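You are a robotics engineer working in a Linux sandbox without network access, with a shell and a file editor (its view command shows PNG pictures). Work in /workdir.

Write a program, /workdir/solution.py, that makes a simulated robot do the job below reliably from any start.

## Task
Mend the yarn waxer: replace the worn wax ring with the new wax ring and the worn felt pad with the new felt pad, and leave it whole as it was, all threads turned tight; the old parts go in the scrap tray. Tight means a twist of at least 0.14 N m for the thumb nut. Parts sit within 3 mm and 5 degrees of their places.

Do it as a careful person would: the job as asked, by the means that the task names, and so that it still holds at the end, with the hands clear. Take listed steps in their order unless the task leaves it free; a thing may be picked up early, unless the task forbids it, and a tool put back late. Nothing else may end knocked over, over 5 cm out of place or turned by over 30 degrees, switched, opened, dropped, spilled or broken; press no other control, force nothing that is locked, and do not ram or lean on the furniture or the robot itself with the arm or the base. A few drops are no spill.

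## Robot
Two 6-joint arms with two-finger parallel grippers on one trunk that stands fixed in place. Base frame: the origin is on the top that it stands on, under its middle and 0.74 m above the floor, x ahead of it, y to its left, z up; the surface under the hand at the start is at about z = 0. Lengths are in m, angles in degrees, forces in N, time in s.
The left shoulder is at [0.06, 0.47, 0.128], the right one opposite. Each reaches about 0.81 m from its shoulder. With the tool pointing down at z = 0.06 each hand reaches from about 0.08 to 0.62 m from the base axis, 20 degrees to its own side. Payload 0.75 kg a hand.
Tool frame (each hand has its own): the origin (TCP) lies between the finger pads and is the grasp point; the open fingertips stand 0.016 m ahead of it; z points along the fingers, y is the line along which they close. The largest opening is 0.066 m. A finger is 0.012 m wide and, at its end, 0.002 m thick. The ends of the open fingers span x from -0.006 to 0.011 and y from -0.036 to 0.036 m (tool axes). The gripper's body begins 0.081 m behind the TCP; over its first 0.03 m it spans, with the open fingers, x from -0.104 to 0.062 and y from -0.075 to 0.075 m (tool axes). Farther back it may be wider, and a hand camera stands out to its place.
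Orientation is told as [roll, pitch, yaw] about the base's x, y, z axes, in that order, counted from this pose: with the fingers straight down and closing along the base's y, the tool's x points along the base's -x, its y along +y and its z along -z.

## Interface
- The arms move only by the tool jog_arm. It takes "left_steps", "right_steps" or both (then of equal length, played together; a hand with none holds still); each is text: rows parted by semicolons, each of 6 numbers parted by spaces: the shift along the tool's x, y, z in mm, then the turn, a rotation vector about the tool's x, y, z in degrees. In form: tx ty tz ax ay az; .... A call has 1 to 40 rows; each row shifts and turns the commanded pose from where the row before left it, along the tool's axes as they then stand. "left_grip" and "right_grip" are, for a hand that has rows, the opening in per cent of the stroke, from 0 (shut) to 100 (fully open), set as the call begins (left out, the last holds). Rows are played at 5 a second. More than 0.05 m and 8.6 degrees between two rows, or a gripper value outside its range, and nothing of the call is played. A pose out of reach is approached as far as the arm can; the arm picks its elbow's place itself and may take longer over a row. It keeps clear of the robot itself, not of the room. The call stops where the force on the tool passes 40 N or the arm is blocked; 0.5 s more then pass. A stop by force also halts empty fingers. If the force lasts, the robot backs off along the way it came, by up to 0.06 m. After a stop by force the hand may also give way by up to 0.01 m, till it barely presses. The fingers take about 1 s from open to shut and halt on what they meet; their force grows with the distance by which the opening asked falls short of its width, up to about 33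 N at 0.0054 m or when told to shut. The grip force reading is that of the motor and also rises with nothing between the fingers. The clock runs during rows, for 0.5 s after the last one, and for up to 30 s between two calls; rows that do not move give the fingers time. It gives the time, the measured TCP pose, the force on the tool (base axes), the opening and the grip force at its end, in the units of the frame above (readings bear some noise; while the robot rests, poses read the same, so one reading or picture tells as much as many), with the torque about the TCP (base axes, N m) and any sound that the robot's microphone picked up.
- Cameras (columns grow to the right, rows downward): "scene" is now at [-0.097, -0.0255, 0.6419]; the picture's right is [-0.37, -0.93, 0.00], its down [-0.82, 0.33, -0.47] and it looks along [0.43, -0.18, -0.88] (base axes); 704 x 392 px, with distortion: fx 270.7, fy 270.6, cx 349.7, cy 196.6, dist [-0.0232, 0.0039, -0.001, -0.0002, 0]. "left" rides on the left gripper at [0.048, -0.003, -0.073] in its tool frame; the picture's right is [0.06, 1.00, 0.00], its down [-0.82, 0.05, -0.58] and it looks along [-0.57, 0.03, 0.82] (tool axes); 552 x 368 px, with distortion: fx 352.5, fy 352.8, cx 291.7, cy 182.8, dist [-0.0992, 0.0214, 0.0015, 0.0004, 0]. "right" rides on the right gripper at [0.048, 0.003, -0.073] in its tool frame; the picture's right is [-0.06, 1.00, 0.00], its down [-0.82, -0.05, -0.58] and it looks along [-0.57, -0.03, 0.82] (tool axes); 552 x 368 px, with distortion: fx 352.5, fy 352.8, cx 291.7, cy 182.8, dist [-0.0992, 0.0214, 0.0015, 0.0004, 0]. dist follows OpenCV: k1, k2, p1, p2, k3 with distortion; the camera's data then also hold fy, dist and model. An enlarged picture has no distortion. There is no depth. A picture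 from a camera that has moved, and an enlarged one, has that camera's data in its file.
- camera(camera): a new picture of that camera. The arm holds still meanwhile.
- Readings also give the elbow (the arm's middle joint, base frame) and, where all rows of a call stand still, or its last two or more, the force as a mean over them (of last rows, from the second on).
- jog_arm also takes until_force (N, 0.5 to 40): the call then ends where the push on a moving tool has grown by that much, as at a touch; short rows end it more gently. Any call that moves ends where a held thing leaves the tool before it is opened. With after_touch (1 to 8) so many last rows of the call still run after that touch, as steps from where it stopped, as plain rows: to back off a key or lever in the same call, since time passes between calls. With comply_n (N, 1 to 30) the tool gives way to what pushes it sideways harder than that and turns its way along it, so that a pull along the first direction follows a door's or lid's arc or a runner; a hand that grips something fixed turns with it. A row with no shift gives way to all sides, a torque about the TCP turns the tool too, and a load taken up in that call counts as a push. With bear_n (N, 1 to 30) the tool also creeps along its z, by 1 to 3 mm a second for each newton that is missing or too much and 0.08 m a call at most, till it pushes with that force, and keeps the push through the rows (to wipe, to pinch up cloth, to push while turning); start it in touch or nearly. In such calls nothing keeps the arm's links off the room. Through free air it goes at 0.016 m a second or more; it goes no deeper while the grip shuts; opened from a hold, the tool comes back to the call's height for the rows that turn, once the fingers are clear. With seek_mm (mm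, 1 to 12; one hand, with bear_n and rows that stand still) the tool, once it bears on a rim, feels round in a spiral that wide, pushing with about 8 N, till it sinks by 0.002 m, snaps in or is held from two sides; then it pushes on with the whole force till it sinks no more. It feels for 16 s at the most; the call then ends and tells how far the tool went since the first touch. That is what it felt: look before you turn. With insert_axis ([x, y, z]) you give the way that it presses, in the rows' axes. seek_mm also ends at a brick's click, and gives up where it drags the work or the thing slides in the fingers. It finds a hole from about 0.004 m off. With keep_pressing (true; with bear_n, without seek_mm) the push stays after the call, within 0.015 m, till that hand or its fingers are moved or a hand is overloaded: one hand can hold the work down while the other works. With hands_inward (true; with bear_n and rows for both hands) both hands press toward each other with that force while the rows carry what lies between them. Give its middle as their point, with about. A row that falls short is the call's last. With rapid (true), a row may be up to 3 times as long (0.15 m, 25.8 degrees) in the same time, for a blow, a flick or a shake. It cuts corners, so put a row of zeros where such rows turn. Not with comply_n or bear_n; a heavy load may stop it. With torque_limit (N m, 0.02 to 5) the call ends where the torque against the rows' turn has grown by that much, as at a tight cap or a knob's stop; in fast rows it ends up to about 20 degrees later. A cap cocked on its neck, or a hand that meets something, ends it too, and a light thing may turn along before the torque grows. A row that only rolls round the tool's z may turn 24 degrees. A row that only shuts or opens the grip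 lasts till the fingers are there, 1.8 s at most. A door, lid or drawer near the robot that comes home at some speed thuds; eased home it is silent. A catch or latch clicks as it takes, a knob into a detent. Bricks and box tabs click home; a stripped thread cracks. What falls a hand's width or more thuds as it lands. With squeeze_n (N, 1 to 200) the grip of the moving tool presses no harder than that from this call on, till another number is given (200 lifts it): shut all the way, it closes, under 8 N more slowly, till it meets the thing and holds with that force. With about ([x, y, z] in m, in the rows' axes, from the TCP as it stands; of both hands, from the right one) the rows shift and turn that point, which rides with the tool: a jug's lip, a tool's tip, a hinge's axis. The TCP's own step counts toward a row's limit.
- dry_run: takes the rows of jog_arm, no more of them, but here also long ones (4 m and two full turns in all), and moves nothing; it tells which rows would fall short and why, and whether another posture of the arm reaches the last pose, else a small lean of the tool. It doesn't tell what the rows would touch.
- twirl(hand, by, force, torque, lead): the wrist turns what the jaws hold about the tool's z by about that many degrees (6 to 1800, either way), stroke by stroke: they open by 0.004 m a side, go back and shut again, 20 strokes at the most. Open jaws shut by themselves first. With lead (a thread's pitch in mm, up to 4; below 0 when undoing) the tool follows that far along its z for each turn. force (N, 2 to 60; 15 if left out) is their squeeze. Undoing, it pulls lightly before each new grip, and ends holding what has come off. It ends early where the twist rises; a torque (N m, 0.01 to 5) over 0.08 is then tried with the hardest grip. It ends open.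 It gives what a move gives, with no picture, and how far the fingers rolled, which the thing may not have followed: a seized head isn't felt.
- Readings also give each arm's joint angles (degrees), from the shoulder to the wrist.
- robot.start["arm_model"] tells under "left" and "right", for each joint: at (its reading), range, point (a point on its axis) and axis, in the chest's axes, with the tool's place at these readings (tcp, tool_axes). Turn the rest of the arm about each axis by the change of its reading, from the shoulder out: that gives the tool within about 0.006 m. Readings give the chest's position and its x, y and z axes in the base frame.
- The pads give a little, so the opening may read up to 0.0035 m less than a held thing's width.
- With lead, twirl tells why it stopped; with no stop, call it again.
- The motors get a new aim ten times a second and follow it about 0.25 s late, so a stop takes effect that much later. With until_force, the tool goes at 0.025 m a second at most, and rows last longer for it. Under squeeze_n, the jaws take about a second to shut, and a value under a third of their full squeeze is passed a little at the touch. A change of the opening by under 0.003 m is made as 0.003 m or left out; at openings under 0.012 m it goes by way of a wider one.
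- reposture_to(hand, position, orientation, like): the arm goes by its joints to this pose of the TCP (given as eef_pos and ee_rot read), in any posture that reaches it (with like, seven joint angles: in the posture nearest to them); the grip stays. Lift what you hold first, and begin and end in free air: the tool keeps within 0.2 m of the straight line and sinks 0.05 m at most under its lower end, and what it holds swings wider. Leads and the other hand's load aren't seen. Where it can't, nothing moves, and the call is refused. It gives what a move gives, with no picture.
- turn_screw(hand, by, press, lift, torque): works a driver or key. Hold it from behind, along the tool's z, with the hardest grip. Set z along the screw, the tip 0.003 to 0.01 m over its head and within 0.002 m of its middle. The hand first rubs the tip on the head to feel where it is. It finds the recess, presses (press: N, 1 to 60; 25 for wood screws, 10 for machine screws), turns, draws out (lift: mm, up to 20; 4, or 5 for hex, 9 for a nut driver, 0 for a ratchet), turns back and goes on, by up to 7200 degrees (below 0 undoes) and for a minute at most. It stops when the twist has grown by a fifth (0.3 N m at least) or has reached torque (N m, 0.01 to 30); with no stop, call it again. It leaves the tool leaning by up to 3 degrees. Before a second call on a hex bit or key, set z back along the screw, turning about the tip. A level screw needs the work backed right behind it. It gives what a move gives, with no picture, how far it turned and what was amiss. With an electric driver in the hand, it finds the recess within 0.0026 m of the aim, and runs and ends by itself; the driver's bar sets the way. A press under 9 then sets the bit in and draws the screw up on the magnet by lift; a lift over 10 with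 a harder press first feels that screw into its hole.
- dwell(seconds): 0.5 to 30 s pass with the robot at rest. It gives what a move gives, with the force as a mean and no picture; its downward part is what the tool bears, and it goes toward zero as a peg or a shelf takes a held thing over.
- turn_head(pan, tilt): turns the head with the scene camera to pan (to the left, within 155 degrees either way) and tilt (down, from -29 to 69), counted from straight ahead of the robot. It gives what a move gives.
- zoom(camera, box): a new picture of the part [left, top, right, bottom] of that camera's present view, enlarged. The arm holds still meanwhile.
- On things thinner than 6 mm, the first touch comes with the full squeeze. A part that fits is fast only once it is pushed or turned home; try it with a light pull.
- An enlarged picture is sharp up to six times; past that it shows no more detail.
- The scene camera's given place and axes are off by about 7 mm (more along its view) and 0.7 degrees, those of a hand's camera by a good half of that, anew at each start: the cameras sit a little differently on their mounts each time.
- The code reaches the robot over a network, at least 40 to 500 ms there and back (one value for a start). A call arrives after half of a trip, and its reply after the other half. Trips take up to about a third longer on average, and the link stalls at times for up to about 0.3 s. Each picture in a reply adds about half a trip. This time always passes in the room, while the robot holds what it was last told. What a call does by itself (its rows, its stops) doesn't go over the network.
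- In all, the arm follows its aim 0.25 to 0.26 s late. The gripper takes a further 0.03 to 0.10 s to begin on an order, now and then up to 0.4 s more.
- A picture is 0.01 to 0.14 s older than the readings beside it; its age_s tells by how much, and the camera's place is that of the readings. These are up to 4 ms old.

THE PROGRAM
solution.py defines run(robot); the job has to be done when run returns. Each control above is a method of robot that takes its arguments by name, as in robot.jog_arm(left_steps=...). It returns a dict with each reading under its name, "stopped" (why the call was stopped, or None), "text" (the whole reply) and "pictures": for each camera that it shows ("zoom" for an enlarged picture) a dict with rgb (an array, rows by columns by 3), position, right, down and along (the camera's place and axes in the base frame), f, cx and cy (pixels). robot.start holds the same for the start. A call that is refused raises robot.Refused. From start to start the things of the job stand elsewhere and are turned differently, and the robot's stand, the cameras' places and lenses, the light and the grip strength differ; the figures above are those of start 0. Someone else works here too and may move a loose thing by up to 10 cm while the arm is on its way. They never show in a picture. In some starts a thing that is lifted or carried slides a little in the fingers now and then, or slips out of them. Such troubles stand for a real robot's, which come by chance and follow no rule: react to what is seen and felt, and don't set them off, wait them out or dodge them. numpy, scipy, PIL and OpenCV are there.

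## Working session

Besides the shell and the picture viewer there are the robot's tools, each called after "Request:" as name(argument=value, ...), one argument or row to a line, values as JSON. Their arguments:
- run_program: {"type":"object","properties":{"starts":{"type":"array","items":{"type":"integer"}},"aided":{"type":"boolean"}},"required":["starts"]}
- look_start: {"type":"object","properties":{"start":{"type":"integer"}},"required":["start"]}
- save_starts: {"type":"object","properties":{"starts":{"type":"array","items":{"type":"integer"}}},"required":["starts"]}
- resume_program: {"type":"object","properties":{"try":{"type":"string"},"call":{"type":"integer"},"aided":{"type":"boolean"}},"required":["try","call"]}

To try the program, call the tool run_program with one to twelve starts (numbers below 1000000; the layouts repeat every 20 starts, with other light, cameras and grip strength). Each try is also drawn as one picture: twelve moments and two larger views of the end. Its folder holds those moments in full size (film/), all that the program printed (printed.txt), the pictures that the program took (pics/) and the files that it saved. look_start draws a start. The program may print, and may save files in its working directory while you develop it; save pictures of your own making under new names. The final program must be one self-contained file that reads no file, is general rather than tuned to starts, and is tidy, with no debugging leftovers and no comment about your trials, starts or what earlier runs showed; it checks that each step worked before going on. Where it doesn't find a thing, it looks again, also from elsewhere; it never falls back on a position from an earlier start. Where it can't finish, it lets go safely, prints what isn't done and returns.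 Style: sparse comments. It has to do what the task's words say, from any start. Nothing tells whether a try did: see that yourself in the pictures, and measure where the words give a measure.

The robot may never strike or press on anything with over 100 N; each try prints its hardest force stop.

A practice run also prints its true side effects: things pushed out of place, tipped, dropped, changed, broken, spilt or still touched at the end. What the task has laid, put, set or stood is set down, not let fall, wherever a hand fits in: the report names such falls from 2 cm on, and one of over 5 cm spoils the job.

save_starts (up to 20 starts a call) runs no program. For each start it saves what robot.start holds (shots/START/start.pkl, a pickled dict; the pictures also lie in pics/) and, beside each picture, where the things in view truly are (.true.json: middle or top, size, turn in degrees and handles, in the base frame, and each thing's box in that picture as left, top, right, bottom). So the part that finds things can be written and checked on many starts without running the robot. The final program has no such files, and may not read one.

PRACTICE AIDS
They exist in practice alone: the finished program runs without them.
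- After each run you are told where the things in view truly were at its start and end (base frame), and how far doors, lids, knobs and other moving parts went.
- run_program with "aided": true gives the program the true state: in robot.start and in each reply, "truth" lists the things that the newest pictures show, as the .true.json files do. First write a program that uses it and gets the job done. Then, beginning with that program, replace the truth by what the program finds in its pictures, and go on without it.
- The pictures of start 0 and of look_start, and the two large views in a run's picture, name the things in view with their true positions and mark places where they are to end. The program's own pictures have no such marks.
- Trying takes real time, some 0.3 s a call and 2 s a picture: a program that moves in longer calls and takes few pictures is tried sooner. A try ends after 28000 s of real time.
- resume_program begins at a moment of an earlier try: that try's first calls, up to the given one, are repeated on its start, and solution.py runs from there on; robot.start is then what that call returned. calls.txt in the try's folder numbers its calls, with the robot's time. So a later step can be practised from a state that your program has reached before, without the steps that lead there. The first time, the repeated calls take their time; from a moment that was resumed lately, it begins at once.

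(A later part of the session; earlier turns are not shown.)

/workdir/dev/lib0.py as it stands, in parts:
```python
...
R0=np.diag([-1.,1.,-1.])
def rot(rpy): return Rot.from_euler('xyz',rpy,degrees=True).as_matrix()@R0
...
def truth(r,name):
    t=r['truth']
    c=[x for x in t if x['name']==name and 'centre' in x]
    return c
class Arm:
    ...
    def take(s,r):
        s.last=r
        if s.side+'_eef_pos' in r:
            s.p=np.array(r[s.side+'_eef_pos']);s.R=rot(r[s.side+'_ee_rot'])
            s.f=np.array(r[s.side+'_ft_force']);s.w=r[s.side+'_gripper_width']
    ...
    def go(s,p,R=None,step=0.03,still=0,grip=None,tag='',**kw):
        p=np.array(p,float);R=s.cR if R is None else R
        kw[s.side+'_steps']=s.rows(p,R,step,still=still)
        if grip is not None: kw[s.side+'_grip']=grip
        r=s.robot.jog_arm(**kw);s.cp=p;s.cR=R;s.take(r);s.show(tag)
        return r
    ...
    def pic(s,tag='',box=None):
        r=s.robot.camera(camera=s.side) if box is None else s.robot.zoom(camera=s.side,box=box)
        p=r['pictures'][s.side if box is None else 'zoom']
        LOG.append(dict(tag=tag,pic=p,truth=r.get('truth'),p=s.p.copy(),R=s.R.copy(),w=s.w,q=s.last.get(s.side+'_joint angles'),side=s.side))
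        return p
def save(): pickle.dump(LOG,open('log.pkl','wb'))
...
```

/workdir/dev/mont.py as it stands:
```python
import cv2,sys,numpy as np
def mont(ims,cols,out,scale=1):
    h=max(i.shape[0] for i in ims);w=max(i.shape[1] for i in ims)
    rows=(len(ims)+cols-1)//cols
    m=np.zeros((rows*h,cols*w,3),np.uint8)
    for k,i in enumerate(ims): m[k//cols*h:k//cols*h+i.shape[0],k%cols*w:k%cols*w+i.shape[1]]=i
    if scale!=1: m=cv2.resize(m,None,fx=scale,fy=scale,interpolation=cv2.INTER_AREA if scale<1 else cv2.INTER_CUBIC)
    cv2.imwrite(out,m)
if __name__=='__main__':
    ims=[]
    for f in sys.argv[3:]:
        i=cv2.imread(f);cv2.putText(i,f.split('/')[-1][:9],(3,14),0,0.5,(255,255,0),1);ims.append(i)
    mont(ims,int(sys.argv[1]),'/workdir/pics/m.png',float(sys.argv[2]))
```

```bash
cd /workdir; cat runs/005*/printed.txt | sed 's/  */ /g' | awk '/repeat/{r=1} /down/{r=0} {if(!r || /\*/) print}'
```

```text
 t 2.2 cmd [0.25 0.3 0.25] err [ 1.4 -1.6 1. ] rpy [-0.6, -0.2, 0.1] f [ 2.4 -2.4 0.8] tq [-0.12, -0.21, -0.01] w 0.0661 0.0 stop None []
 [ 0. 0. 220.] e [-1.3 -0.3 -0.7] qc [67.57 18.65 66.24 0.04 95.12 67.53] dq [ 0.27 -0.03 0.18 -0.3 0.05 -0.15] f [-3.5 -6.9 -3.6]
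* [ 0. 0. 150.] e [ 0.7 -1.1 3.4] qc [67.57 19.04 79.05 0.04 81.92 67.52] dq [ 0.01 -0.42 -0.02 -0.33 0.19 -0.14] f [-0.4 0. 2.3]
* [ 0. 0. 150.] e [ 1.5 -1.2 4.3] qc [67.57 19.04 79.05 0.04 81.92 67.52] dq [-0.09 -0.4 -0.23 -0.33 0.38 -0.24] f [0.8 0.8 2.3]
* [ 0. 0. 150.] e [-0.6 -0.7 4.7] qc [67.57 19.04 79.05 0.04 81.92 67.52] dq [ 0.2 -0.41 -0.28 -0.37 0.54 -0.05] f [1.2 1. 3. ]
* [ -0.3 0.7 150. ] e [ 1.5 -1. 5.4] qc [67.63 19.14 78.9 0.04 81.97 67.58] dq [-0.07 -0.38 -0.46 -0.33 0.6 -0.23] f [0.7 1.3 3.6]
* [ -0.5 1.3 150. ] e [ 2. -0.2 4.6] qc [67.7 19.24 78.75 0.04 82.02 67.65] dq [-0.1 -0.18 -0.61 -0.33 0.55 -0.36] f [1.5 0.7 2.9]
* [ -0.8 2. 150. ] e [ 1.8 -1.3 3.1] qc [67.76 19.34 78.59 0.04 82.08 67.71] dq [-0.11 -0.29 -0.16 -0.37 0.29 -0.26] f [0.3 1.9 2.7]
* [ -1.1 2.6 150. ] e [ 1.3 -0.4 4. ] qc [67.82 19.44 78.44 0.04 82.13 67.77] dq [-0.02 -0.26 -0.38 -0.33 0.39 -0.28] f [0.6 0.5 2.5]
* [ 0.5 -1.3 150. ] e [ 2.2 -0.7 0.3] qc [67.44 18.84 79.36 0.04 81.82 67.39] dq [-0.12 0.3 -0.51 -0.38 0.59 -0.27] f [2. 3.6 2.1]
down
 [ 9.2 -3.8 190. ] e [ -0.8 -1.6 -11.7] qc [66.3 18.42 72.32 0.04 89.27 66.26] dq [ 0.18 0.87 0.94 -0.37 -0.22 0.09] f [ 0.4 0.5 -3.8]
 [ 0. 0. 180.] e [ 1.2 0.5 -2.7] qc [67.57 18.46 74.17 0.04 87.38 67.53] dq [ 0.04 0.83 -0.74 -0.35 0.74 -0.25] f [2.3 5.6 1.5]
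 [ 0. 0. 175.] e [ 1.4 -0.2 -3. ] qc [67.57 18.52 75.04 0.04 86.45 67.52] dq [-0.02 0.72 -0.51 -0.35 0.62 -0.3 ] f [3.6 6.4 2.3]
 [ 0. 0. 170.] e [ 1.5 0.2 -1.3] qc [67.57 18.59 75.89 0.04 85.53 67.52] dq [-0.01 0.62 -0.68 -0.36 0.67 -0.28] f [1.7 4.9 2.7]
 [ 0. 0. 168.] e [ 1.4 -0.2 -1.4] qc [67.57 18.62 76.22 0.04 85.17 67.52] dq [-0.01 0.53 -0.54 -0.36 0.61 -0.18] f [1.8 4.3 2.3]
 [ 0. 0. 166.] e [ 1.2 -0.3 -1.5] qc [67.57 18.66 76.55 0.04 84.8 67.52] dq [ 0. 0.5 -0.47 -0.36 0.58 -0.16] f [1.9 5.1 3.2]
 [ 0. 0. 164.] e [ 1.4 0.2 -0.2] qc [67.57 18.7 76.88 0.04 84.44 67.52] dq [ 0.01 0.43 -0.61 -0.38 0.56 -0.15] f [2.3 4.4 1.9]
 [ 0. 0. 162.] e [1.7 0.5 0.6] qc [67.57 18.74 77.2 0.04 84.07 67.52] dq [ 0.02 0.4 -0.71 -0.43 0.57 -0.14] f [1.3 3.4 2.6]
 [ 0. 0. 161.] e [1.7 0.8 1. ] qc [67.57 18.76 77.36 0.04 83.89 67.52] dq [ 0.01 0.38 -0.76 -0.39 0.55 -0.15] f [2.5 2.3 1.7]
 [ 0. 0. 160.] e [ 1.3 -0.3 -0.2] qc [67.57 18.78 77.51 0.04 83.71 67.52] dq [-0. 0.32 -0.45 -0.38 0.51 -0.16] f [2.8 4.4 2.7]
 [ 0. 0. 159.] e [1.4 0. 0. ] qc [67.57 18.81 77.67 0.04 83.53 67.52] dq [ 0. 0.38 -0.58 -0.38 0.58 -0.16] f [1.5 3.4 2.3]
 [ 0. 0. 158.] e [1.4 0. 0.6] qc [67.57 18.83 77.83 0.04 83.35 67.52] dq [-0.01 0.3 -0.57 -0.34 0.56 -0.18] f [1.7 3.1 2.8]
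 [ 0. 0. 157.] e [ 1.2 -0.2 0.7] qc [67.57 18.86 77.99 0.04 83.17 67.52] dq [ 0.04 0.22 -0.46 -0.43 0.5 -0.11] f [0.7 2.9 2.8]
 [ 0. 0. 156.] e [1.3 0. 1.2] qc [67.57 18.88 78.14 0.04 82.99 67.52] dq [ 0.02 0.19 -0.51 -0.39 0.49 -0.13] f [1.2 2.9 2.6]
 [ 0. 0. 155.] e [1.4 0.4 2. ] qc [67.57 18.9 78.29 0.04 82.81 67.52] dq [ 0.03 0.25 -0.76 -0.39 0.67 -0.12] f [2.3 2.7 2.7]
tang
 [ -0.5 0.2 155. ] e [ 1.6 -0.4 0. ] qc [67.63 18.9 78.29 0.04 82.81 67.59] dq [-0.01 0.23 -0.34 -0.43 0.37 -0.16] f [1.1 2.6 2.3]
 [ -0.9 0.4 155. ] e [ 2. -0.6 -0.1] qc [67.7 18.91 78.29 0.04 82.81 67.65] dq [-0.08 0.23 -0.33 -0.43 0.35 -0.22] f [0.5 1.5 1.6]
 [ -1.4 0.6 155. ] e [ 2.1 -0.6 -0.5] qc [67.76 18.91 78.29 0.04 82.81 67.71] dq [-0.08 0.25 -0.27 -0.43 0.28 -0.23] f [-0.3 1.3 1.5]
 [ -1.8 0.8 155. ] e [ 1.6 -0.8 -0.5] qc [67.82 18.91 78.29 0.04 82.81 67.78] dq [-0.04 0.18 -0.17 -0.43 0.25 -0.19] f [0.3 1.2 0.9]
 [ -2.3 1. 155. ] e [ 1.5 -0.8 -0.5] qc [67.89 18.91 78.29 0.04 82.81 67.84] dq [-0.02 0.17 -0.16 -0.43 0.25 -0.17] f [-0.6 -1.8 -0.8]
 [ -2.8 1.1 155. ] e [ 1.9 -0.9 -0.5] qc [67.95 18.91 78.29 0.04 82.81 67.9 ] dq [-0.08 0.16 -0.14 -0.43 0.24 -0.22] f [-0.2 -1.1 -0.8]
 [ -3.2 1.3 155. ] e [ 1.8 -0.6 -0.4] qc [68.01 18.91 78.29 0.04 82.81 67.97] dq [-0.06 0.21 -0.24 -0.43 0.29 -0.2 ] f [-0.7 -2.8 -1.2]
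 [ -3.7 1.5 155. ] e [ 1.4 -0.5 -0.5] qc [68.08 18.91 78.29 0.04 82.81 68.03] dq [ 0. 0.2 -0.21 -0.43 0.26 -0.15] f [0.6 1.9 3. ]
 [ -2.8 1.1 155. ] e [ 0.5 -0.1 -0.6] qc [67.95 18.91 78.29 0.04 82.81 67.9 ] dq [ 0.13 0.21 -0.19 -0.43 0.25 -0.02] f [-0.2 -1. 0.2]
 [ -1.8 0.8 155. ] e [-0.5 0.3 -0.7] qc [67.82 18.91 78.29 0.04 82.81 67.78] dq [ 0.26 0.23 -0.21 -0.43 0.24 0.11] f [-0.8 0.1 0. ]
 [ -0.9 0.4 155. ] e [-0.8 0.5 -0.8] qc [67.7 18.91 78.29 0.04 82.81 67.65] dq [ 0.31 0.24 -0.21 -0.43 0.23 0.26] f [-0.6 0.3 1. ]
 [ 0. 0. 155.] e [-0.9 0.6 -0.9] qc [67.57 18.9 78.29 0.04 82.81 67.52] dq [ 0.32 0.25 -0.2 -0.43 0.21 0.28] f [0.1 1.5 0.8]
 [ 0.9 -0.4 155. ] e [-0.2 0.4 -0.9] qc [67.44 18.91 78.29 0.04 82.81 67.39] dq [ 0.24 0.26 -0.21 -0.43 0.21 0.19] f [0.7 2. 1.7]
 [ 1.8 -0.8 155. ] e [-0.9 0.7 -1. ] qc [67.32 18.91 78.29 0.04 82.81 67.27] dq [ 0.33 0.25 -0.19 -0.43 0.19 0.19] f [-0.8 -0.3 0.7]
 [ 2.8 -1.1 155. ] e [-0.7 0.5 -0.9] qc [67.19 18.91 78.29 0.04 82.81 67.14] dq [ 0.3 0.25 -0.2 -0.43 0.21 0.25] f [0.6 0.9 0.8]
 [ 3.7 -1.5 155. ] e [-1. 0.4 -0.9] qc [67.06 18.91 78.29 0.04 82.82 67.01] dq [ 0.33 0.2 -0.13 -0.43 0.18 0.28] f [1.2 1.6 0.7]
```

```bash
cd /workdir; cat > dev/e3.py <<'E'
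def lookR(az,el):
    # tool z pointing toward azimuth az, el degrees below horizontal, camera on top
    z=np.array([np.cos(np.radians(az))*np.cos(np.radians(el)),np.sin(np.radians(az))*np.cos(np.radians(el)),-np.sin(np.radians(el))])
    x=np.array([0,0,1.])-z*z[2];x/=np.linalg.norm(x)
    return np.array([x,np.cross(z,x),z]).T
def zoomat(robot,arm,P,r,tag):
    p=arm.pic(tag)
    d=np.array(P)-p['position'];x,y,z=d@p['right'],d@p['down'],d@p['along']
    u,v=p['cx']+p['f']*x/z,p['cy']+p['f']*y/z
    arm.pic(tag+'z',[max(0,int(u-1.5*r)),max(0,int(v-r)),int(u+1.5*r),max(2*r,int(v+r))])
def run(robot):
    s=robot.start
    W=np.array(truth(s,'yarn waxer')[0]['centre']);W[2]=0
    a=Arm(robot,'right');l=Arm(robot,'left')
    l.go([0.2,0.2,0.2],R0)
    R=lookR(-80,5)
    l.go(W+[0,0,0.1]-R[:,2]*0.13+[0,0,-0.005],R)
    zoomat(robot,l,W+[0,0,0.06],110,'side')
    a.go(W+[0,0,0.22],R0);a.go(W+[-0.03,0,0.16],R0)
    zoomat(robot,a,W+[0,0,0.06],75,'top')
    a.go(W+[0,0,0.14],R0,grip=70)
    zoomat(robot,a,W+[0,0,0.1],75,'top2')
    a.go(W+[0,0,0.118],R0)
    zoomat(robot,a,W+[0,0,0.1],75,'top3')
    zoomat(robot,l,W+[0,0,0.1],60,'side2')
    save()
E
cat dev/lib0.py dev/e3.py > solution.py
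```

```text
(no output)
```

Request:
run_program(
  starts=[0],
  aided=true,
)

```text
start 0: the program ran to its end; ended at 13 s after 16 calls; force stops 1, the hardest at 40 N; side effects: waxer felt is still touched; picture: runs/006_start0/film.png
truly, at the start (base frame, m): yarn waxer middle [0.232, -0.053, 0.054], turned -66.0 degrees; porcelain disc middle [0.232, -0.053, 0.039], turned -66.0 degrees; wax ring middle [0.263, 0.159, 0.02], turned 143.0 degrees; porcelain disc middle [0.232, -0.053, 0.064], turned -66.0 degrees; felt pad middle [0.18, 0.205, 0.017], turned -45.0 degrees; brass weight middle [0.232, -0.053, 0.086], turned -66.0 degrees; thumb nut middle [0.232, -0.053, 0.105], turned -66.0 degrees; scrap tray top [0.344, -0.312, 0.004], turned -83.0 degrees; scrap tray middle [0.344, -0.312, 0.011], turned -83.0 degrees; waxer parts board middle [0.288, 0.201, 0.006], turned -84.0 degrees; leaflet middle [0.552, -0.024, 0.133], turned -87.0 degrees
truly, at the end (base frame, m): yarn waxer middle [0.232, -0.053, 0.054], turned -66.0 degrees; porcelain disc middle [0.232, -0.053, 0.039], turned -66.0 degrees; wax ring middle [0.263, 0.159, 0.02], turned 143.0 degrees; porcelain disc middle [0.232, -0.053, 0.064], turned -66.0 degrees; felt pad middle [0.18, 0.195, 0.016], turned -42.0 degrees; brass weight middle [0.232, -0.053, 0.086], turned -66.0 degrees; thumb nut middle [0.232, -0.053, 0.105], turned -66.0 degrees; worn wax ring middle [0.232, -0.053, 0.052], turned -66.0 degrees; worn felt pad middle [0.232, -0.053, 0.073], turned -66.0 degrees; scrap tray top [0.344, -0.312, 0.004], turned -83.0 degrees; waxer parts board middle [0.288, 0.201, 0.006], turned -84.0 degrees; scrap tray middle [0.344, -0.312, 0.011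], turned -83.0 degrees; leaflet middle [0.552, -0.024, 0.133], turned -87.0 degrees
 t 1.8 cmd [0.2 0.2 0.2] err [ 0.3 -0.4  0.4] rpy [0.2, 0.0, 0.0] f [ 1.8 -3.8  1.1] tq [0.08, 0.09, -0.02] w 0.0661 0.0 stop None []
 t 6.4 cmd [0.2095 0.0745 0.1063] err [15.9  5.3 16.6] rpy [-24.1, 86.7, 77.9] f [-0.4  2.8  5.8] tq [1.13, 0.38, -0.16] w 0.0661 0.0 stop stopped in row 18 (left hand): the force on the tool passed its limit at 40 N (the readings are from after the stop); the commanded pose is now the measured one []
 t 8.8 cmd [ 0.232 -0.053  0.22 ] err [-1.6 -2.2 -1.4] rpy [-0.4, 0.0, 0.2] f [-3.1 -6.5 -3.2] tq [0.15, 0.0, 0.03] w 0.0661 0.1 stop None []
 t 10.0 cmd [ 0.202 -0.053  0.16 ] err [ 1.5  1.2 -6. ] rpy [-1.3, 0.3, 0.1] f [3.  7.9 1.2] tq [-0.16, 0.11, 0.03] w 0.0661 0.1 stop None []
 t 11.3 cmd [ 0.232 -0.053  0.14 ] err [-0.3 -0.7  3. ] rpy [-0.2, -0.1, -0.2] f [-0.7 -0.8  1.2] tq [-0.14, 0.08, -0.02] w 0.0461 0.1 stop None []
 t 12.3 cmd [ 0.232 -0.053  0.118] err [0.7 0.  4.8] rpy [0.0, -0.2, -0.1] f [0.  0.7 1.7] tq [-0.16, 0.07, 0.01] w 0.0461 0.0 stop None []
```

```bash
cd /workdir; python3 dev/mont.py 3 1 $(ls runs/006*/pics/*.png | tail -10 | sed -n '1p;2p;4p;6p;8p;10p')
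```

```text
(no output)
```

View /workdir/pics/m.png

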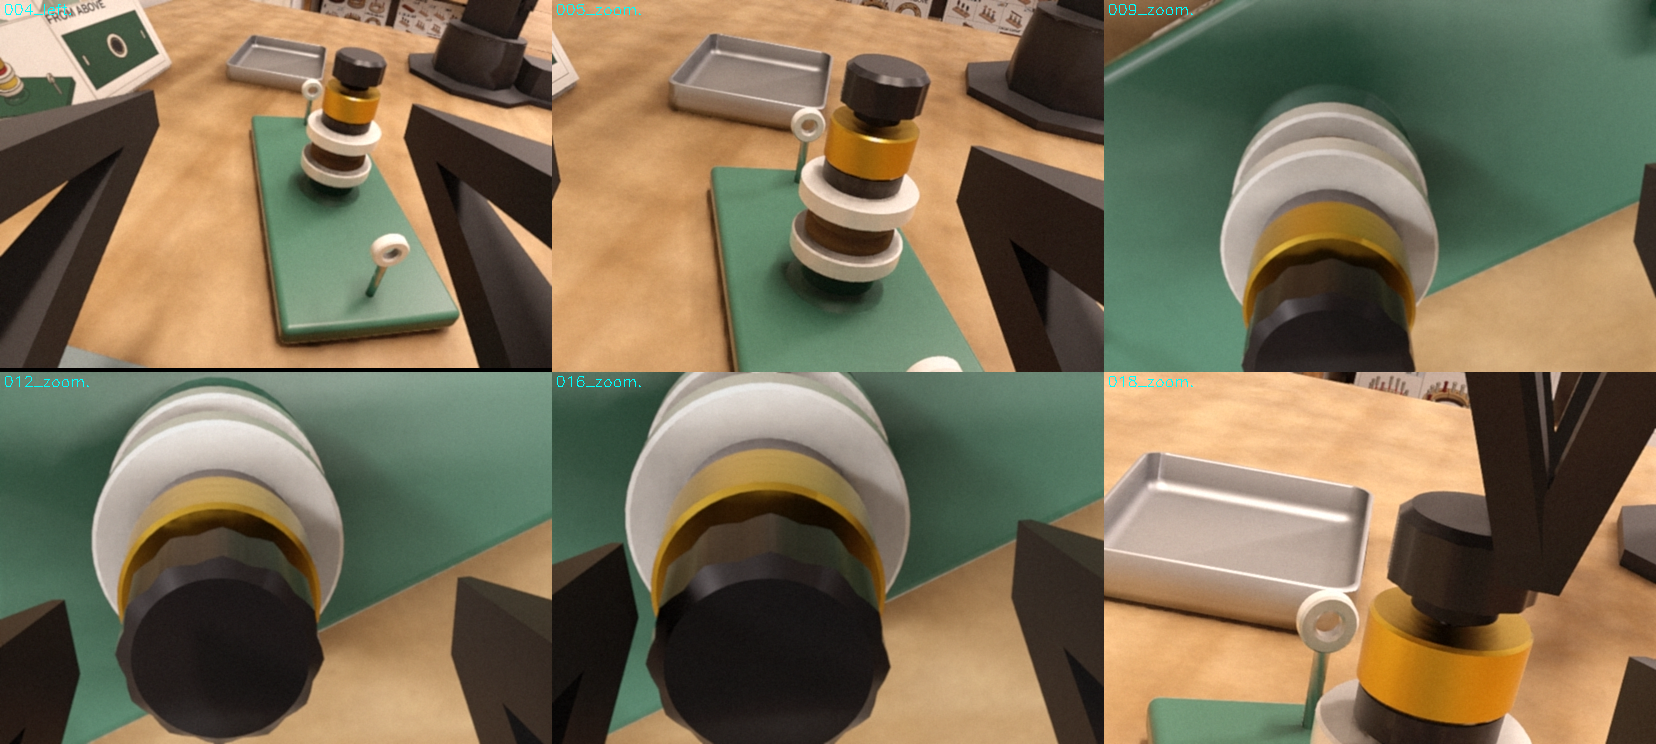

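```bash
cd /workdir; cat > dev/e4.py <<'E'
def zoomat(robot,arm,P,r,tag):
    p=arm.pic(tag)
    d=np.array(P)-p['position'];x,y,z=d@p['right'],d@p['down'],d@p['along']
    u,v=p['cx']+p['f']*x/z,p['cy']+p['f']*y/z
    arm.pic(tag+'z',[max(0,int(u-1.5*r)),max(0,int(v-r)),int(u+1.5*r),max(2*r,int(v+r))])
def run(robot):
    W=np.array([0.232,-0.053,0])
    r=robot.dwell(seconds=0.5);robot.start.update(r)
    a=Arm(robot,'right');l=Arm(robot,'left')
    a.cp=W+[0,0,0.118];a.cR=R0
    a.go(W+[-0.003,0,0.121],R0)
    for i in range(2):
        r=robot.twirl(hand='right',by=-1800,force=20,lead=-1.0);a.take(r)
        print(r['text'].split('\n')[0],[x for x in r['text'].split('\n') if not x.startswith(('left','chest','head','clock'))],r['stopped'])
        print(truth(r,'thumb nut'))
        l.pic('s',[280,0,460,120])
        if a.w<0.033:break
    a.cp=a.p.copy();a.cR=a.R.copy()
    a.go(a.cp+[0,0,0.015])
    l.pic('s',[280,0,460,120])
    a.pic('s')
    save()
E
cat dev/lib0.py dev/e4.py > solution.py
```

```text
(no output)
```

Request:
resume_program(
  try="runs/006_start0",
  call=16,
  aided=true,
)

```text
start 0: the program ran to its end; ended at 40 s after 7 calls; force stops 1, the hardest at 40 N; side effects: waxer felt is still touched; picture: runs/007_start0/film.png
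truly, at the start (base frame, m): yarn waxer middle [0.232, -0.053, 0.054], turned -66.0 degrees; porcelain disc middle [0.232, -0.053, 0.039], turned -66.0 degrees; wax ring middle [0.263, 0.159, 0.02], turned 143.0 degrees; porcelain disc middle [0.232, -0.053, 0.064], turned -66.0 degrees; felt pad middle [0.18, 0.205, 0.017], turned -45.0 degrees; brass weight middle [0.232, -0.053, 0.086], turned -66.0 degrees; thumb nut middle [0.232, -0.053, 0.105], turned -66.0 degrees; scrap tray top [0.344, -0.312, 0.004], turned -83.0 degrees; scrap tray middle [0.344, -0.312, 0.011], turned -83.0 degrees; waxer parts board middle [0.288, 0.201, 0.006], turned -84.0 degrees; leaflet middle [0.552, -0.024, 0.133], turned -87.0 degrees
truly, at the end (base frame, m): yarn waxer middle [0.232, -0.052, 0.054], turned -66.0 degrees; porcelain disc middle [0.232, -0.053, 0.039], turned -66.0 degrees; wax ring middle [0.263, 0.159, 0.02], turned 143.0 degrees; porcelain disc middle [0.232, -0.053, 0.064], turned -66.0 degrees; felt pad middle [0.18, 0.195, 0.016], turned -42.0 degrees; brass weight middle [0.232, -0.053, 0.086], turned -66.0 degrees; thumb nut middle [0.232, -0.052, 0.105], turned -66.0 degrees; worn felt pad middle [0.232, -0.053, 0.073], turned -66.0 degrees; scrap tray top [0.344, -0.312, 0.004], turned -83.0 degrees; waxer parts board middle [0.288, 0.201, 0.006], turned -84.0 degrees; scrap tray middle [0.344, -0.312, 0.011], turned -83.0 degrees; leaflet middle [0.552, -0.024, 0.133], turned -87.0 degrees
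 t 14.6 cmd [ 0.229 -0.053  0.121] err [ 3.3 -0.1  1.1] rpy [-0.1, -0.2, -0.1] f [-0.9 -0.7  0.5] tq [0.16, -0.05, 0.01] w 0.0461 0.0 stop None []
clock: 39.0 ['right_eef_pos: [0.2296, -0.0729, 0.1178]', 'right_ee_rot: [-2.3, 2.1, 42.6]', 'right_ft_force: [0.4, -1.7, 5.0]', 'right_mean force: [-0.72, -0.91, 4.27]', 'right_wrist_torque: [-0.13, 0.02, -0.04]', 'right_gripper_width: 0.0', 'right_gripper_force: 25.3', 'right_joint angles: [67.4, 18.5, 0.0, 86.2, -1.2, 78.2, 25.0]', 'right_elbow: [0.1179, -0.33, 0.3941]', 'stops so far: 1, the hardest at 40 N', 'fingers rolled: -18.0', 'strokes: 1', 'stopped: the grip shut on nothing'] the grip shut on nothing
[{'name': 'thumb nut', 'centre': [0.232, -0.052, 0.105], 'size': [0.03, 0.03, 0.019], 'yaw': -66.0, 'tilt': 0, 'foot_top_z': [0.096, 0.115]}]
 t 39.9 cmd [ 0.2296 -0.0729  0.1328] err [-0.4 -0.8 -8.8] rpy [-2.6, 2.7, 42.6] f [-0.8 -1.5 -2.8] tq [0.13, -0.09, 0.04] w 0.0 25.2 stop None []
```

```bash
cd /workdir; cat runs/007*/printed.txt; python3 dev/mont.py 3 1 $(ls runs/007*/pics/*.png | tail -4)
```

```text
 t 14.6 cmd [ 0.229 -0.053  0.121] err [ 3.3 -0.1  1.1] rpy [-0.1, -0.2, -0.1] f [-0.9 -0.7  0.5] tq [0.16, -0.05, 0.01] w 0.0461 0.0 stop None []
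clock: 39.0 ['right_eef_pos: [0.2296, -0.0729, 0.1178]', 'right_ee_rot: [-2.3, 2.1, 42.6]', 'right_ft_force: [0.4, -1.7, 5.0]', 'right_mean force: [-0.72, -0.91, 4.27]', 'right_wrist_torque: [-0.13, 0.02, -0.04]', 'right_gripper_width: 0.0', 'right_gripper_force: 25.3', 'right_joint angles: [67.4, 18.5, 0.0, 86.2, -1.2, 78.2, 25.0]', 'right_elbow: [0.1179, -0.33, 0.3941]', 'stops so far: 1, the hardest at 40 N', 'fingers rolled: -18.0', 'strokes: 1', 'stopped: the grip shut on nothing'] the grip shut on nothing
[{'name': 'thumb nut', 'centre': [0.232, -0.052, 0.105], 'size': [0.03, 0.03, 0.019], 'yaw': -66.0, 'tilt': 0, 'foot_top_z': [0.096, 0.115]}]
 t 39.9 cmd [ 0.2296 -0.0729  0.1328] err [-0.4 -0.8 -8.8] rpy [-2.6, 2.7, 42.6] f [-0.8 -1.5 -2.8] tq [0.13, -0.09, 0.04] w 0.0 25.2 stop None []
```

View /workdir/pics/m.png

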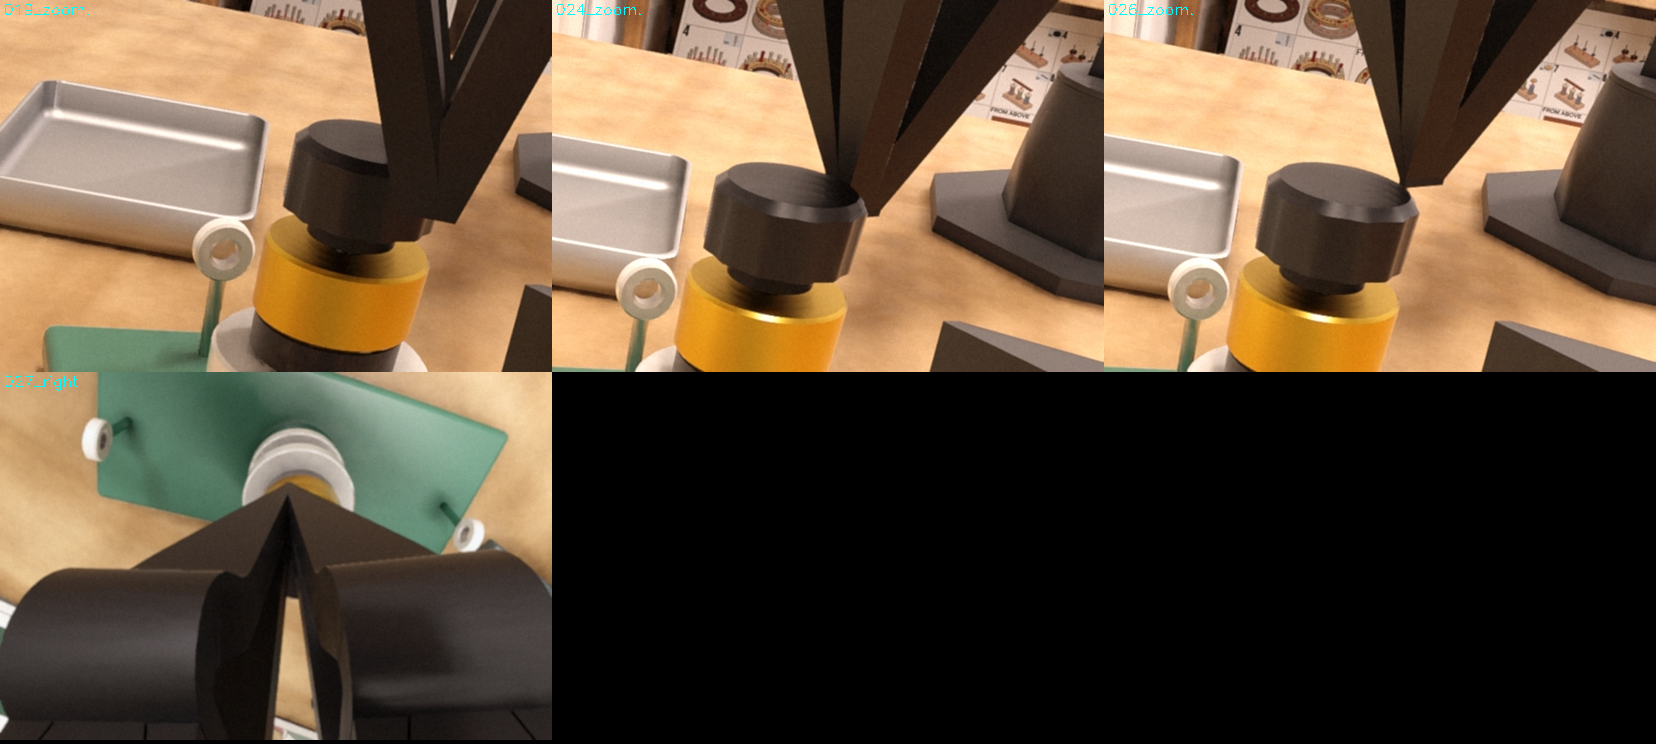

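```bash
cd /workdir; cat > dev/e5.py <<'E'
def run(robot):
    s=robot.start
    a=Arm(robot,'right');l=Arm(robot,'left')
    l.go([0.2,0.3,0.25],R0)
    a.go([0.22,-0.25,0.25],R0)
    a.go([0.12,-0.2,0.1],R0)
    for g in (100,80,60,40,20):
        a.go(a.cp,grip=g,still=4);a.pic('g%d'%g)
        if g in (100,40): a.pic('z',[140,30,440,230])
    save()
E
cat dev/lib0.py dev/e5.py > solution.py; python3 -c "
import pickle,numpy as np,cv2,sys
sys.path.insert(0,'dev')
from mont import mont
from lib0 import *
ims=[]
for s in range(20):
    d=pickle.load(open(f'shots/{s}/start.pkl','rb'))
    for c in ('right','left'):
        p=d['pictures'][c];R=rot(d[c+'_ee_rot'])
        if s<4: print(s,c,p['f'],p['fy'],p['cx'],p['cy'],p['dist'],R.T@(p['position']-d[c+'_eef_pos']),R.T@p['along'])
    ims.append(d['pictures']['right']['rgb'][...,::-1])
mont(ims,5,'pics/m.png',0.5)
"
```

```text
0 right 352.5 352.8 291.7 182.8 [-0.0992  0.0214  0.0015  0.0004  0.    ] [ 0.0471  0.0018 -0.0738] [-0.5756 -0.0335  0.8171]
0 left 352.5 352.8 291.7 182.8 [-0.0992  0.0214  0.0015  0.0004  0.    ] [ 0.0474 -0.0031 -0.0734] [-0.5755  0.0357  0.8169]
1 right 352.5 352.8 291.7 182.8 [-0.0992  0.0214  0.0015  0.0004  0.    ] [ 0.0465  0.0034 -0.074 ] [-0.5743 -0.0341  0.8181]
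1 left 352.5 352.8 291.7 182.8 [-0.0992  0.0214  0.0015  0.0004  0.    ] [ 0.0455 -0.0027 -0.0707] [-0.5739  0.0342  0.8182]
2 right 352.5 352.8 291.7 182.8 [-0.0992  0.0214  0.0015  0.0004  0.    ] [ 0.0489  0.003  -0.0735] [-0.5747 -0.0332  0.8176]
2 left 352.5 352.8 291.7 182.8 [-0.0992  0.0214  0.0015  0.0004  0.    ] [ 0.0477 -0.0027 -0.0727] [-0.574   0.034   0.8182]
3 right 352.5 352.8 291.7 182.8 [-0.0992  0.0214  0.0015  0.0004  0.    ] [ 0.0468  0.0029 -0.0739] [-0.574  -0.0358  0.8182]
3 left 352.5 352.8 291.7 182.8 [-0.0992  0.0214  0.0015  0.0004  0.    ] [ 0.0474 -0.0026 -0.0734] [-0.574   0.0331  0.8182]
```

Request:
run_program(
  starts=[13],
  aided=true,
)

```text
start 13: the program ran to its end; ended at 16 s after 15 calls; force stops 0; side effects: none; picture: runs/008_start13/film.png
truly, at the start (base frame, m): yarn waxer middle [0.349, -0.011, 0.054], turned -97.0 degrees; porcelain disc middle [0.349, -0.011, 0.039], turned -97.0 degrees; wax ring middle [0.229, 0.171, 0.017], turned 132.0 degrees; porcelain disc middle [0.349, -0.011, 0.064], turned -97.0 degrees; felt pad middle [0.245, 0.281, 0.017], turned -46.0 degrees; brass weight middle [0.349, -0.011, 0.086], turned -97.0 degrees; thumb nut middle [0.349, -0.011, 0.105], turned -97.0 degrees; worn wax ring middle [0.349, -0.011, 0.052], turned -97.0 degrees; worn felt pad middle [0.349, -0.011, 0.073], turned -97.0 degrees; scrap tray top [0.315, -0.289, 0.004], turned -96.0 degrees; waxer parts board middle [0.345, 0.255, 0.006], turned -90.0 degrees; leaflet middle [0.557, -0.103, 0.133], turned -81.0 degrees; scrap tray middle [0.315, -0.289, 0.011], turned -96.0 degrees
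truly, at the end (base frame, m): yarn waxer middle [0.349, -0.011, 0.054], turned -97.0 degrees; porcelain disc middle [0.349, -0.011, 0.039], turned -97.0 degrees; wax ring middle [0.229, 0.171, 0.017], turned 132.0 degrees; porcelain disc middle [0.349, -0.011, 0.064], turned -97.0 degrees; felt pad middle [0.245, 0.281, 0.017], turned -46.0 degrees; brass weight middle [0.349, -0.011, 0.086], turned -97.0 degrees; thumb nut middle [0.349, -0.011, 0.105], turned -97.0 degrees; worn wax ring middle [0.349, -0.011, 0.052], turned -97.0 degrees; worn felt pad middle [0.349, -0.011, 0.073], turned -97.0 degrees; scrap tray middle [0.315, -0.289, 0.011], turned -96.0 degrees; waxer parts board middle [0.345, 0.255, 0.006], turned -90.0 degrees; leaflet middle [0.557, -0.103, 0.133], turned -81.0 degrees
 t 2.0 cmd [0.2  0.3  0.25] err [ 0.1 -2.4  0.1] rpy [-0.4, -0.2, 0.2] f [ 2.3 -5.   1.5] tq [-0.11, -0.13, -0.01] w 0.0661 0.1 stop None []
 t 3.8 cmd [ 0.22 -0.25  0.25] err [4.7 0.  1. ] rpy [0.1, -0.1, 0.2] f [3.3 3.4 2.2] tq [0.05, -0.1, 0.03] w 0.0661 0.0 stop None []
 t 5.9 cmd [ 0.12 -0.2   0.1 ] err [1.5 1.  6.9] rpy [0.6, -0.5, 0.1] f [0.  0.2 2.4] tq [-0.16, 0.1, -0.01] w 0.0661 0.1 stop None []
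 t 7.5 cmd [ 0.12 -0.2   0.1 ] err [1.3 1.2 5.7] rpy [0.6, -0.5, 0.1] f [-0.1 -0.3  2.1] tq [-0.13, 0.13, -0.03] w 0.0661 0.1 stop None []
 t 9.8 cmd [ 0.12 -0.2   0.1 ] err [1.2 1.2 5.4] rpy [0.6, -0.5, 0.1] f [ 0.1 -1.   2.3] tq [-0.18, 0.07, 0.02] w 0.0531 0.0 stop None []
 t 11.8 cmd [ 0.12 -0.2   0.1 ] err [1.1 1.1 5.2] rpy [0.5, -0.5, 0.1] f [ 0.8 -0.6  1. ] tq [-0.03, 0.04, 0.01] w 0.04 0.0 stop None []
 t 13.8 cmd [ 0.12 -0.2   0.1 ] err [1.2 0.9 5. ] rpy [0.5, -0.5, 0.1] f [ 0.3 -0.3  1.1] tq [-0.05, 0.0, 0.04] w 0.0261 0.1 stop None []
 t 16.1 cmd [ 0.12 -0.2   0.1 ] err [1.1 0.8 4.9] rpy [0.5, -0.5, 0.1] f [ 0.4 -1.   0.9] tq [-0.06, 0.03, 0.02] w 0.013 0.0 stop None []
```

```bash
cd /workdir; cp pics/m.png pics/m2.png; python3 dev/mont.py 2 1.4 $(ls runs/008*/pics/*zoom.png)
```

```text
(no output)
```

View /workdir/pics/m2.png

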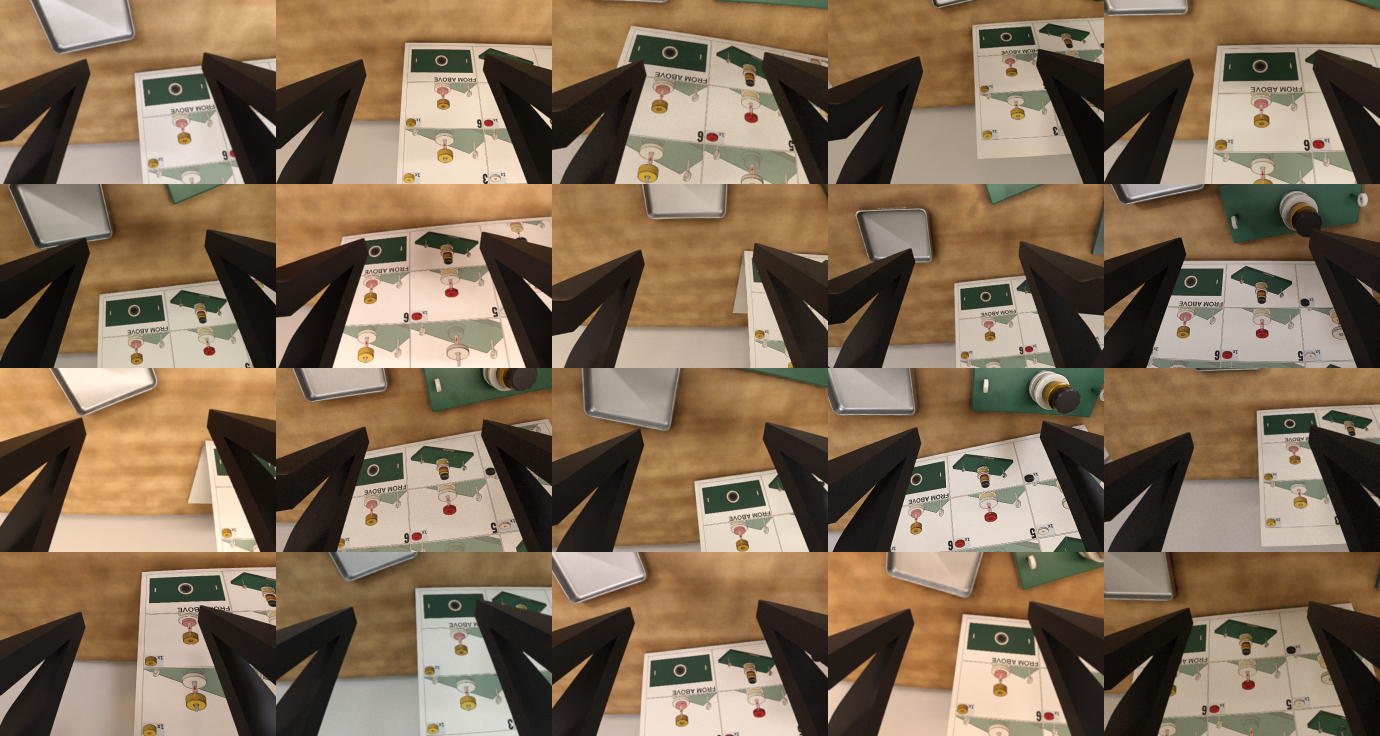

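View /workdir/pics/m.png

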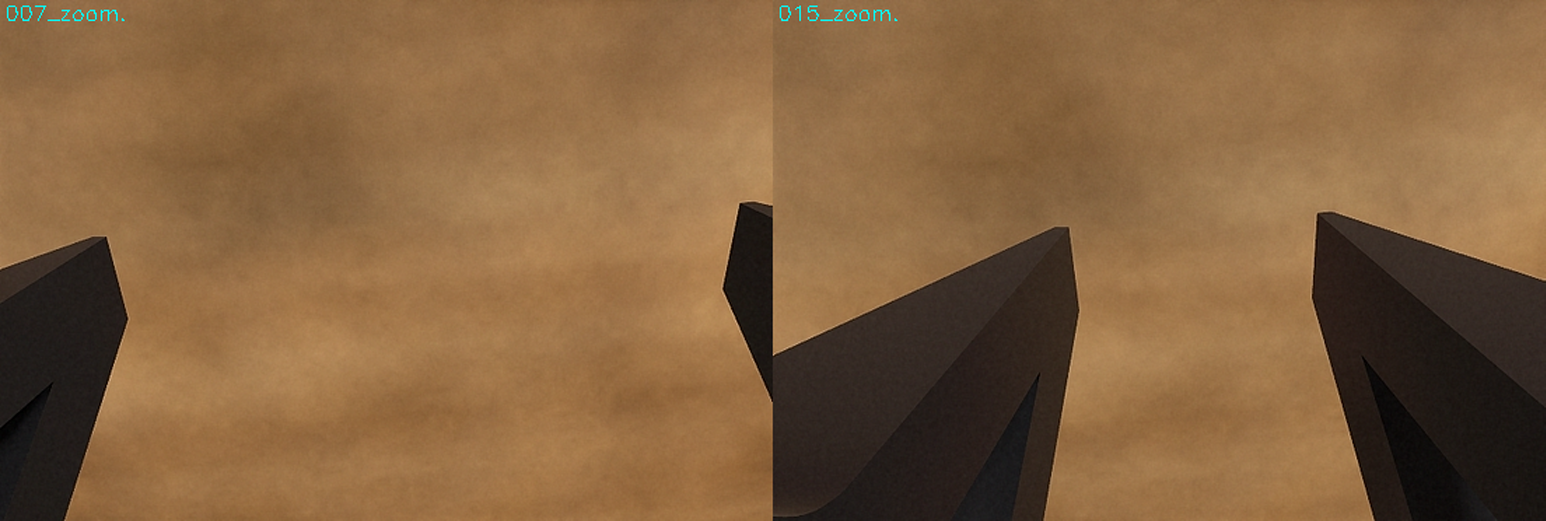

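```bash
cd /workdir; cat > dev/vis0.py <<'E'
import numpy as np, cv2
from scipy.spatial.transform import Rotation as Rot
def pose(R,t):
    T=np.eye(4);T[:3,:3]=R;T[:3,3]=t;return T
def inv(T): return pose(T[:3,:3].T,-T[:3,:3].T@T[:3,3])
def apply(T,P): return np.asarray(P)@T[:3,:3].T+T[:3,3]
def delta(x,c):
    R=Rot.from_rotvec(x[:3]).as_matrix();return pose(R,c-R@c+x[3:6])
class View:
    def __init__(s,pic):
        s.rgb=pic['rgb'].astype(np.float32);s.h,s.w=s.rgb.shape[:2]
        s.F=np.array([pic['f'],pic.get('fy',pic['f'])]);s.C=np.array([pic['cx'],pic['cy']])
        s.dist=np.array(pic.get('dist',np.zeros(5)),float)
        s.T=pose(Rot.from_matrix(np.array([pic['right'],pic['down'],pic['along']]).T).as_matrix(),pic['position'])
    def project(s,P):
        P=np.asarray(P);z=np.maximum(P[...,2],1e-3);x=np.clip(P[...,0]/z,-1.8,1.8);y=np.clip(P[...,1]/z,-1.8,1.8);r=x*x+y*y
        k1,k2,p1,p2,k3=s.dist;k=1+r*(k1+r*(k2+r*k3))
        return np.stack([x*k+2*p1*x*y+p2*(r+2*x*x),y*k+p1*(r+2*y*y)+2*p2*x*y],-1)*s.F+s.C
    def rays(s,uv):
        K=np.array([[s.F[0],0,s.C[0]],[0,s.F[1],s.C[1]],[0,0,1]])
        n=cv2.undistortPoints(np.asarray(uv,float).reshape(-1,1,2),K,s.dist).reshape(-1,2)
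        return np.c_[n,np.ones(len(n))]
    def inside(s,uv,m=3): return (uv[...,0]>m)&(uv[...,1]>m)&(uv[...,0]<s.w-1-m)&(uv[...,1]<s.h-1-m)
def edges(img,uv,n,reach,signed):
    s=np.arange(-reach-1.5,reach+1.51,0.5)
    X=(uv[:,None]+s[None,:,None]*n[:,None]).astype(np.float32)
    prof=cv2.remap(img,X[...,0],X[...,1],cv2.INTER_LINEAR,borderMode=cv2.BORDER_REPLICATE)
    g=prof[:,4:]-prof[:,:-4];s=s[2:-2]
    g=np.maximum(g*signed,0) if signed else np.linalg.norm(g,axis=2)
    peak=(g[:,1:-1]>=g[:,:-2])&(g[:,1:-1]>=g[:,2:])
    k=np.argmax(g[:,1:-1]*peak*np.exp(-0.5*(s[1:-1]/reach)**2),1)+1;i=np.arange(len(g))
    a,b,c=g[i,k-1],g[i,k],g[i,k+1]
    d=s[k]+0.25*np.clip((a-c)/np.minimum(a-2*b+c,-1e-6),-1,1)
    return d,b*peak[i,k-1]
E
cat > dev/fing.py <<'E'
import sys,pickle;sys.path.insert(0,'/workdir/dev')
from vis0 import *
from lib0 import rot
from scipy.optimize import least_squares
from mont import mont
np.set_printoptions(precision=4,suppress=True,linewidth=150)
def nomcam(side):
    s=1 if side=='right' else -1
    al=np.array([-0.5745,-0.034*s,0.8178]);r=np.array([-0.059*s,0.9983,0.0]);al/=np.linalg.norm(al);r-=al*(r@al);r/=np.linalg.norm(r)
    return pose(np.array([r,np.cross(al,r),al]).T,[0.048,0.003*s,-0.073])
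def lines(g,w):
    xa,xb,e0,zt,xc,yc,xd,yd=g
    out=[]
    for s in (-1,1):
        A=np.array([xa,w/2+e0,zt]);B=np.array([xb,w/2+e0,zt]);A2=A+[0,0.002,0]
        C=np.array([xc,w/2+yc,zt-0.025]);D=np.array([xd,w/2+yd,zt-0.04])
        for a,b,n,lo in ((C,A2,14,0.08),(A,B,8,0.2),(B,D,14,0.08)):
            t=np.linspace(lo,1-lo,n)[:,None];m=np.array([1,s,1])
            out.append(((a+(b-a)*t)*m,np.tile((b-a)*m*-s,(n,1))))
    return np.vstack([o[0] for o in out]),np.vstack([o[1] for o in out])
def sample(v,Ttc,g,w):
    P,t=lines(g,w);I=inv(Ttc);uv=v.project(apply(I,P));d=v.project(apply(I,P+1e-3*t))-uv
    d/=np.linalg.norm(d,axis=1)[:,None];return uv,np.c_[d[:,1],-d[:,0]]
if __name__=='__main__':
    obs=[]
    for s in range(20):
        d=pickle.load(open(f'/workdir/shots/{s}/start.pkl','rb'))
        for c in ('right','left'): obs.append((View(d['pictures'][c]),c,0.0661,2*s+(c=='left')))
    for L in pickle.load(open('/workdir/runs/008_start13/log.pkl','rb')): obs.append((View(L['pic']),'right',L['w'],26))
    g=np.array([0.006,-0.006,0,0.016,0.011,0.016,-0.013,0.001]);X=np.zeros((40,6))
    G=[cv2.GaussianBlur(np.sqrt(o[0].rgb.mean(2)),(0,0),0.7) for o in obs]
    cam=lambda o,x:nomcam(o[1])@delta(x,np.zeros(3))
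    for it,reach in enumerate((25,20,15,10,8,5,4,3,2,2)):
        M=[]
        for o,im in zip(obs,G):
            uv,n=sample(o[0],cam(o,X[o[3]]),g,o[2]);d,b=edges(im,uv,n,reach*o[0].F[0]/352,1)
            M.append((uv+n*d[:,None],n,(b>0.5)&o[0].inside(uv)))
        def res(x):
            g=x[:8];X=x[8:].reshape(-1,6)
            r=[(((sample(o[0],cam(o,X[o[3]]),g,o[2])[0]-m[0])*m[1]).sum(1)*m[2]) for o,m in zip(obs,M)]
            return np.r_[np.concatenate(r)/max(0.3,reach/6),(X/[0.006,0.006,0.006,0.003,0.003,0.003]).ravel()]
        import scipy.sparse as sp
        S=sp.lil_matrix((len(obs)*72+240,248));S[:len(obs)*72,:8]=1
        for k,o in enumerate(obs):S[k*72:k*72+72,8+6*o[3]:14+6*o[3]]=1
        for k in range(240):S[len(obs)*72+k,8+k]=1
        r=least_squares(res,np.r_[g,X.ravel()],jac_sparsity=S,loss='soft_l1',x_scale=0.003,max_nfev=12,tr_options=dict(atol=1e-10,btol=1e-10,maxiter=2000))
        g=r.x[:8];X=r.x[8:].reshape(-1,6);print(g*1000,np.median(abs(r.fun[:len(obs)*72]))*max(0.3,reach/6))
    print(X.mean(0),X.std(0));print(np.round([np.percentile(abs(r.fun[k*72:k*72+72]),85)/3 for k in range(len(obs))],2))
    print(X[::2].mean(0),X[1::2].mean(0));print(X[0],X[1],X[26])
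    ims=[]
    for o in obs[:2]+obs[-7:-3]:
        im=np.ascontiguousarray(o[0].rgb[...,::-1].astype(np.uint8))
        for u,n in zip(*sample(o[0],cam(o,X[o[3]]),g,o[2])): cv2.line(im,tuple(np.int32(u.round())),tuple(np.int32((u+4*n).round())),(0,255,0))
        ims.append(im)
    mont(ims,3,'/workdir/pics/m.png',0.8)
E
time python3 dev/fing.py
```

```text
[  9.9844  -0.4345  -0.1849  14.3145  13.5884  16.1729 -15.672    4.0492] 0.7026804028533835
[  9.7285  -0.1028  -0.1376  15.7342  14.6878  12.82   -14.4272   3.7887] 0.23106930740652382
[  9.6323  -0.1373  -0.1085  15.9102  14.6446  12.6593 -14.2552   3.7228] 0.1957696188172205
[  9.6815  -0.0912  -0.1177  15.8539  14.6759  12.8536 -14.3861   3.8031] 0.15656363904608667
[  9.7475  -0.0497  -0.1249  15.8269  14.7091  12.9605 -14.4227   3.838 ] 0.13190772679525764
[  9.7653  -0.0632  -0.1358  15.7517  14.6484  13.141  -14.5455   3.8927] 0.11009643704121506
[  9.7574  -0.0802  -0.1427  15.7083  14.6442  13.0945 -14.6309   3.9259] 0.10255998991484723
[  9.7567  -0.0902  -0.1397  15.7125  14.6762  12.9856 -14.6565   3.9421] 0.09609410279908243
[  9.7389  -0.1022  -0.1354  15.7223  14.7307  12.763  -14.6324   3.9296] 0.08961833269791028
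[  9.7372  -0.1001  -0.1356  15.7204  14.7406  12.7269 -14.6573   3.9397] 0.08663356726833649
[-0.0052  0.0007 -0.0021  0.0005 -0.0004 -0.0003] [0.0311 0.0126 0.0202 0.0023 0.0035 0.0049]
[0.36 0.27 0.43 0.18 0.32 0.17 0.25 0.22 0.82 0.28 0.28 0.29 0.24 0.22 0.17 0.24 0.24 0.24 0.21 0.24 0.82 0.23 0.25 0.14 0.24 0.16 0.33 0.26 0.25
 0.17 0.28 0.22 0.28 0.22 0.26 0.27 0.26 0.25 0.33 0.32 0.33 0.29 0.27 0.36 0.28 0.69 0.37]
[-0.0103 -0.0035 -0.004   0.0003 -0.0008  0.0004] [-0.0002  0.0048 -0.0001  0.0006  0.     -0.0009]
[-0.0007 -0.0034 -0.0015  0.0006  0.0001 -0.0026] [-0.0022  0.0065  0.0043  0.002   0.002   0.0068] [-0.0063  0.0015 -0.0019 -0.0036 -0.0017  0.0036]
real	0m15.827s
user	0m15.755s
sys	0m0.232s
```

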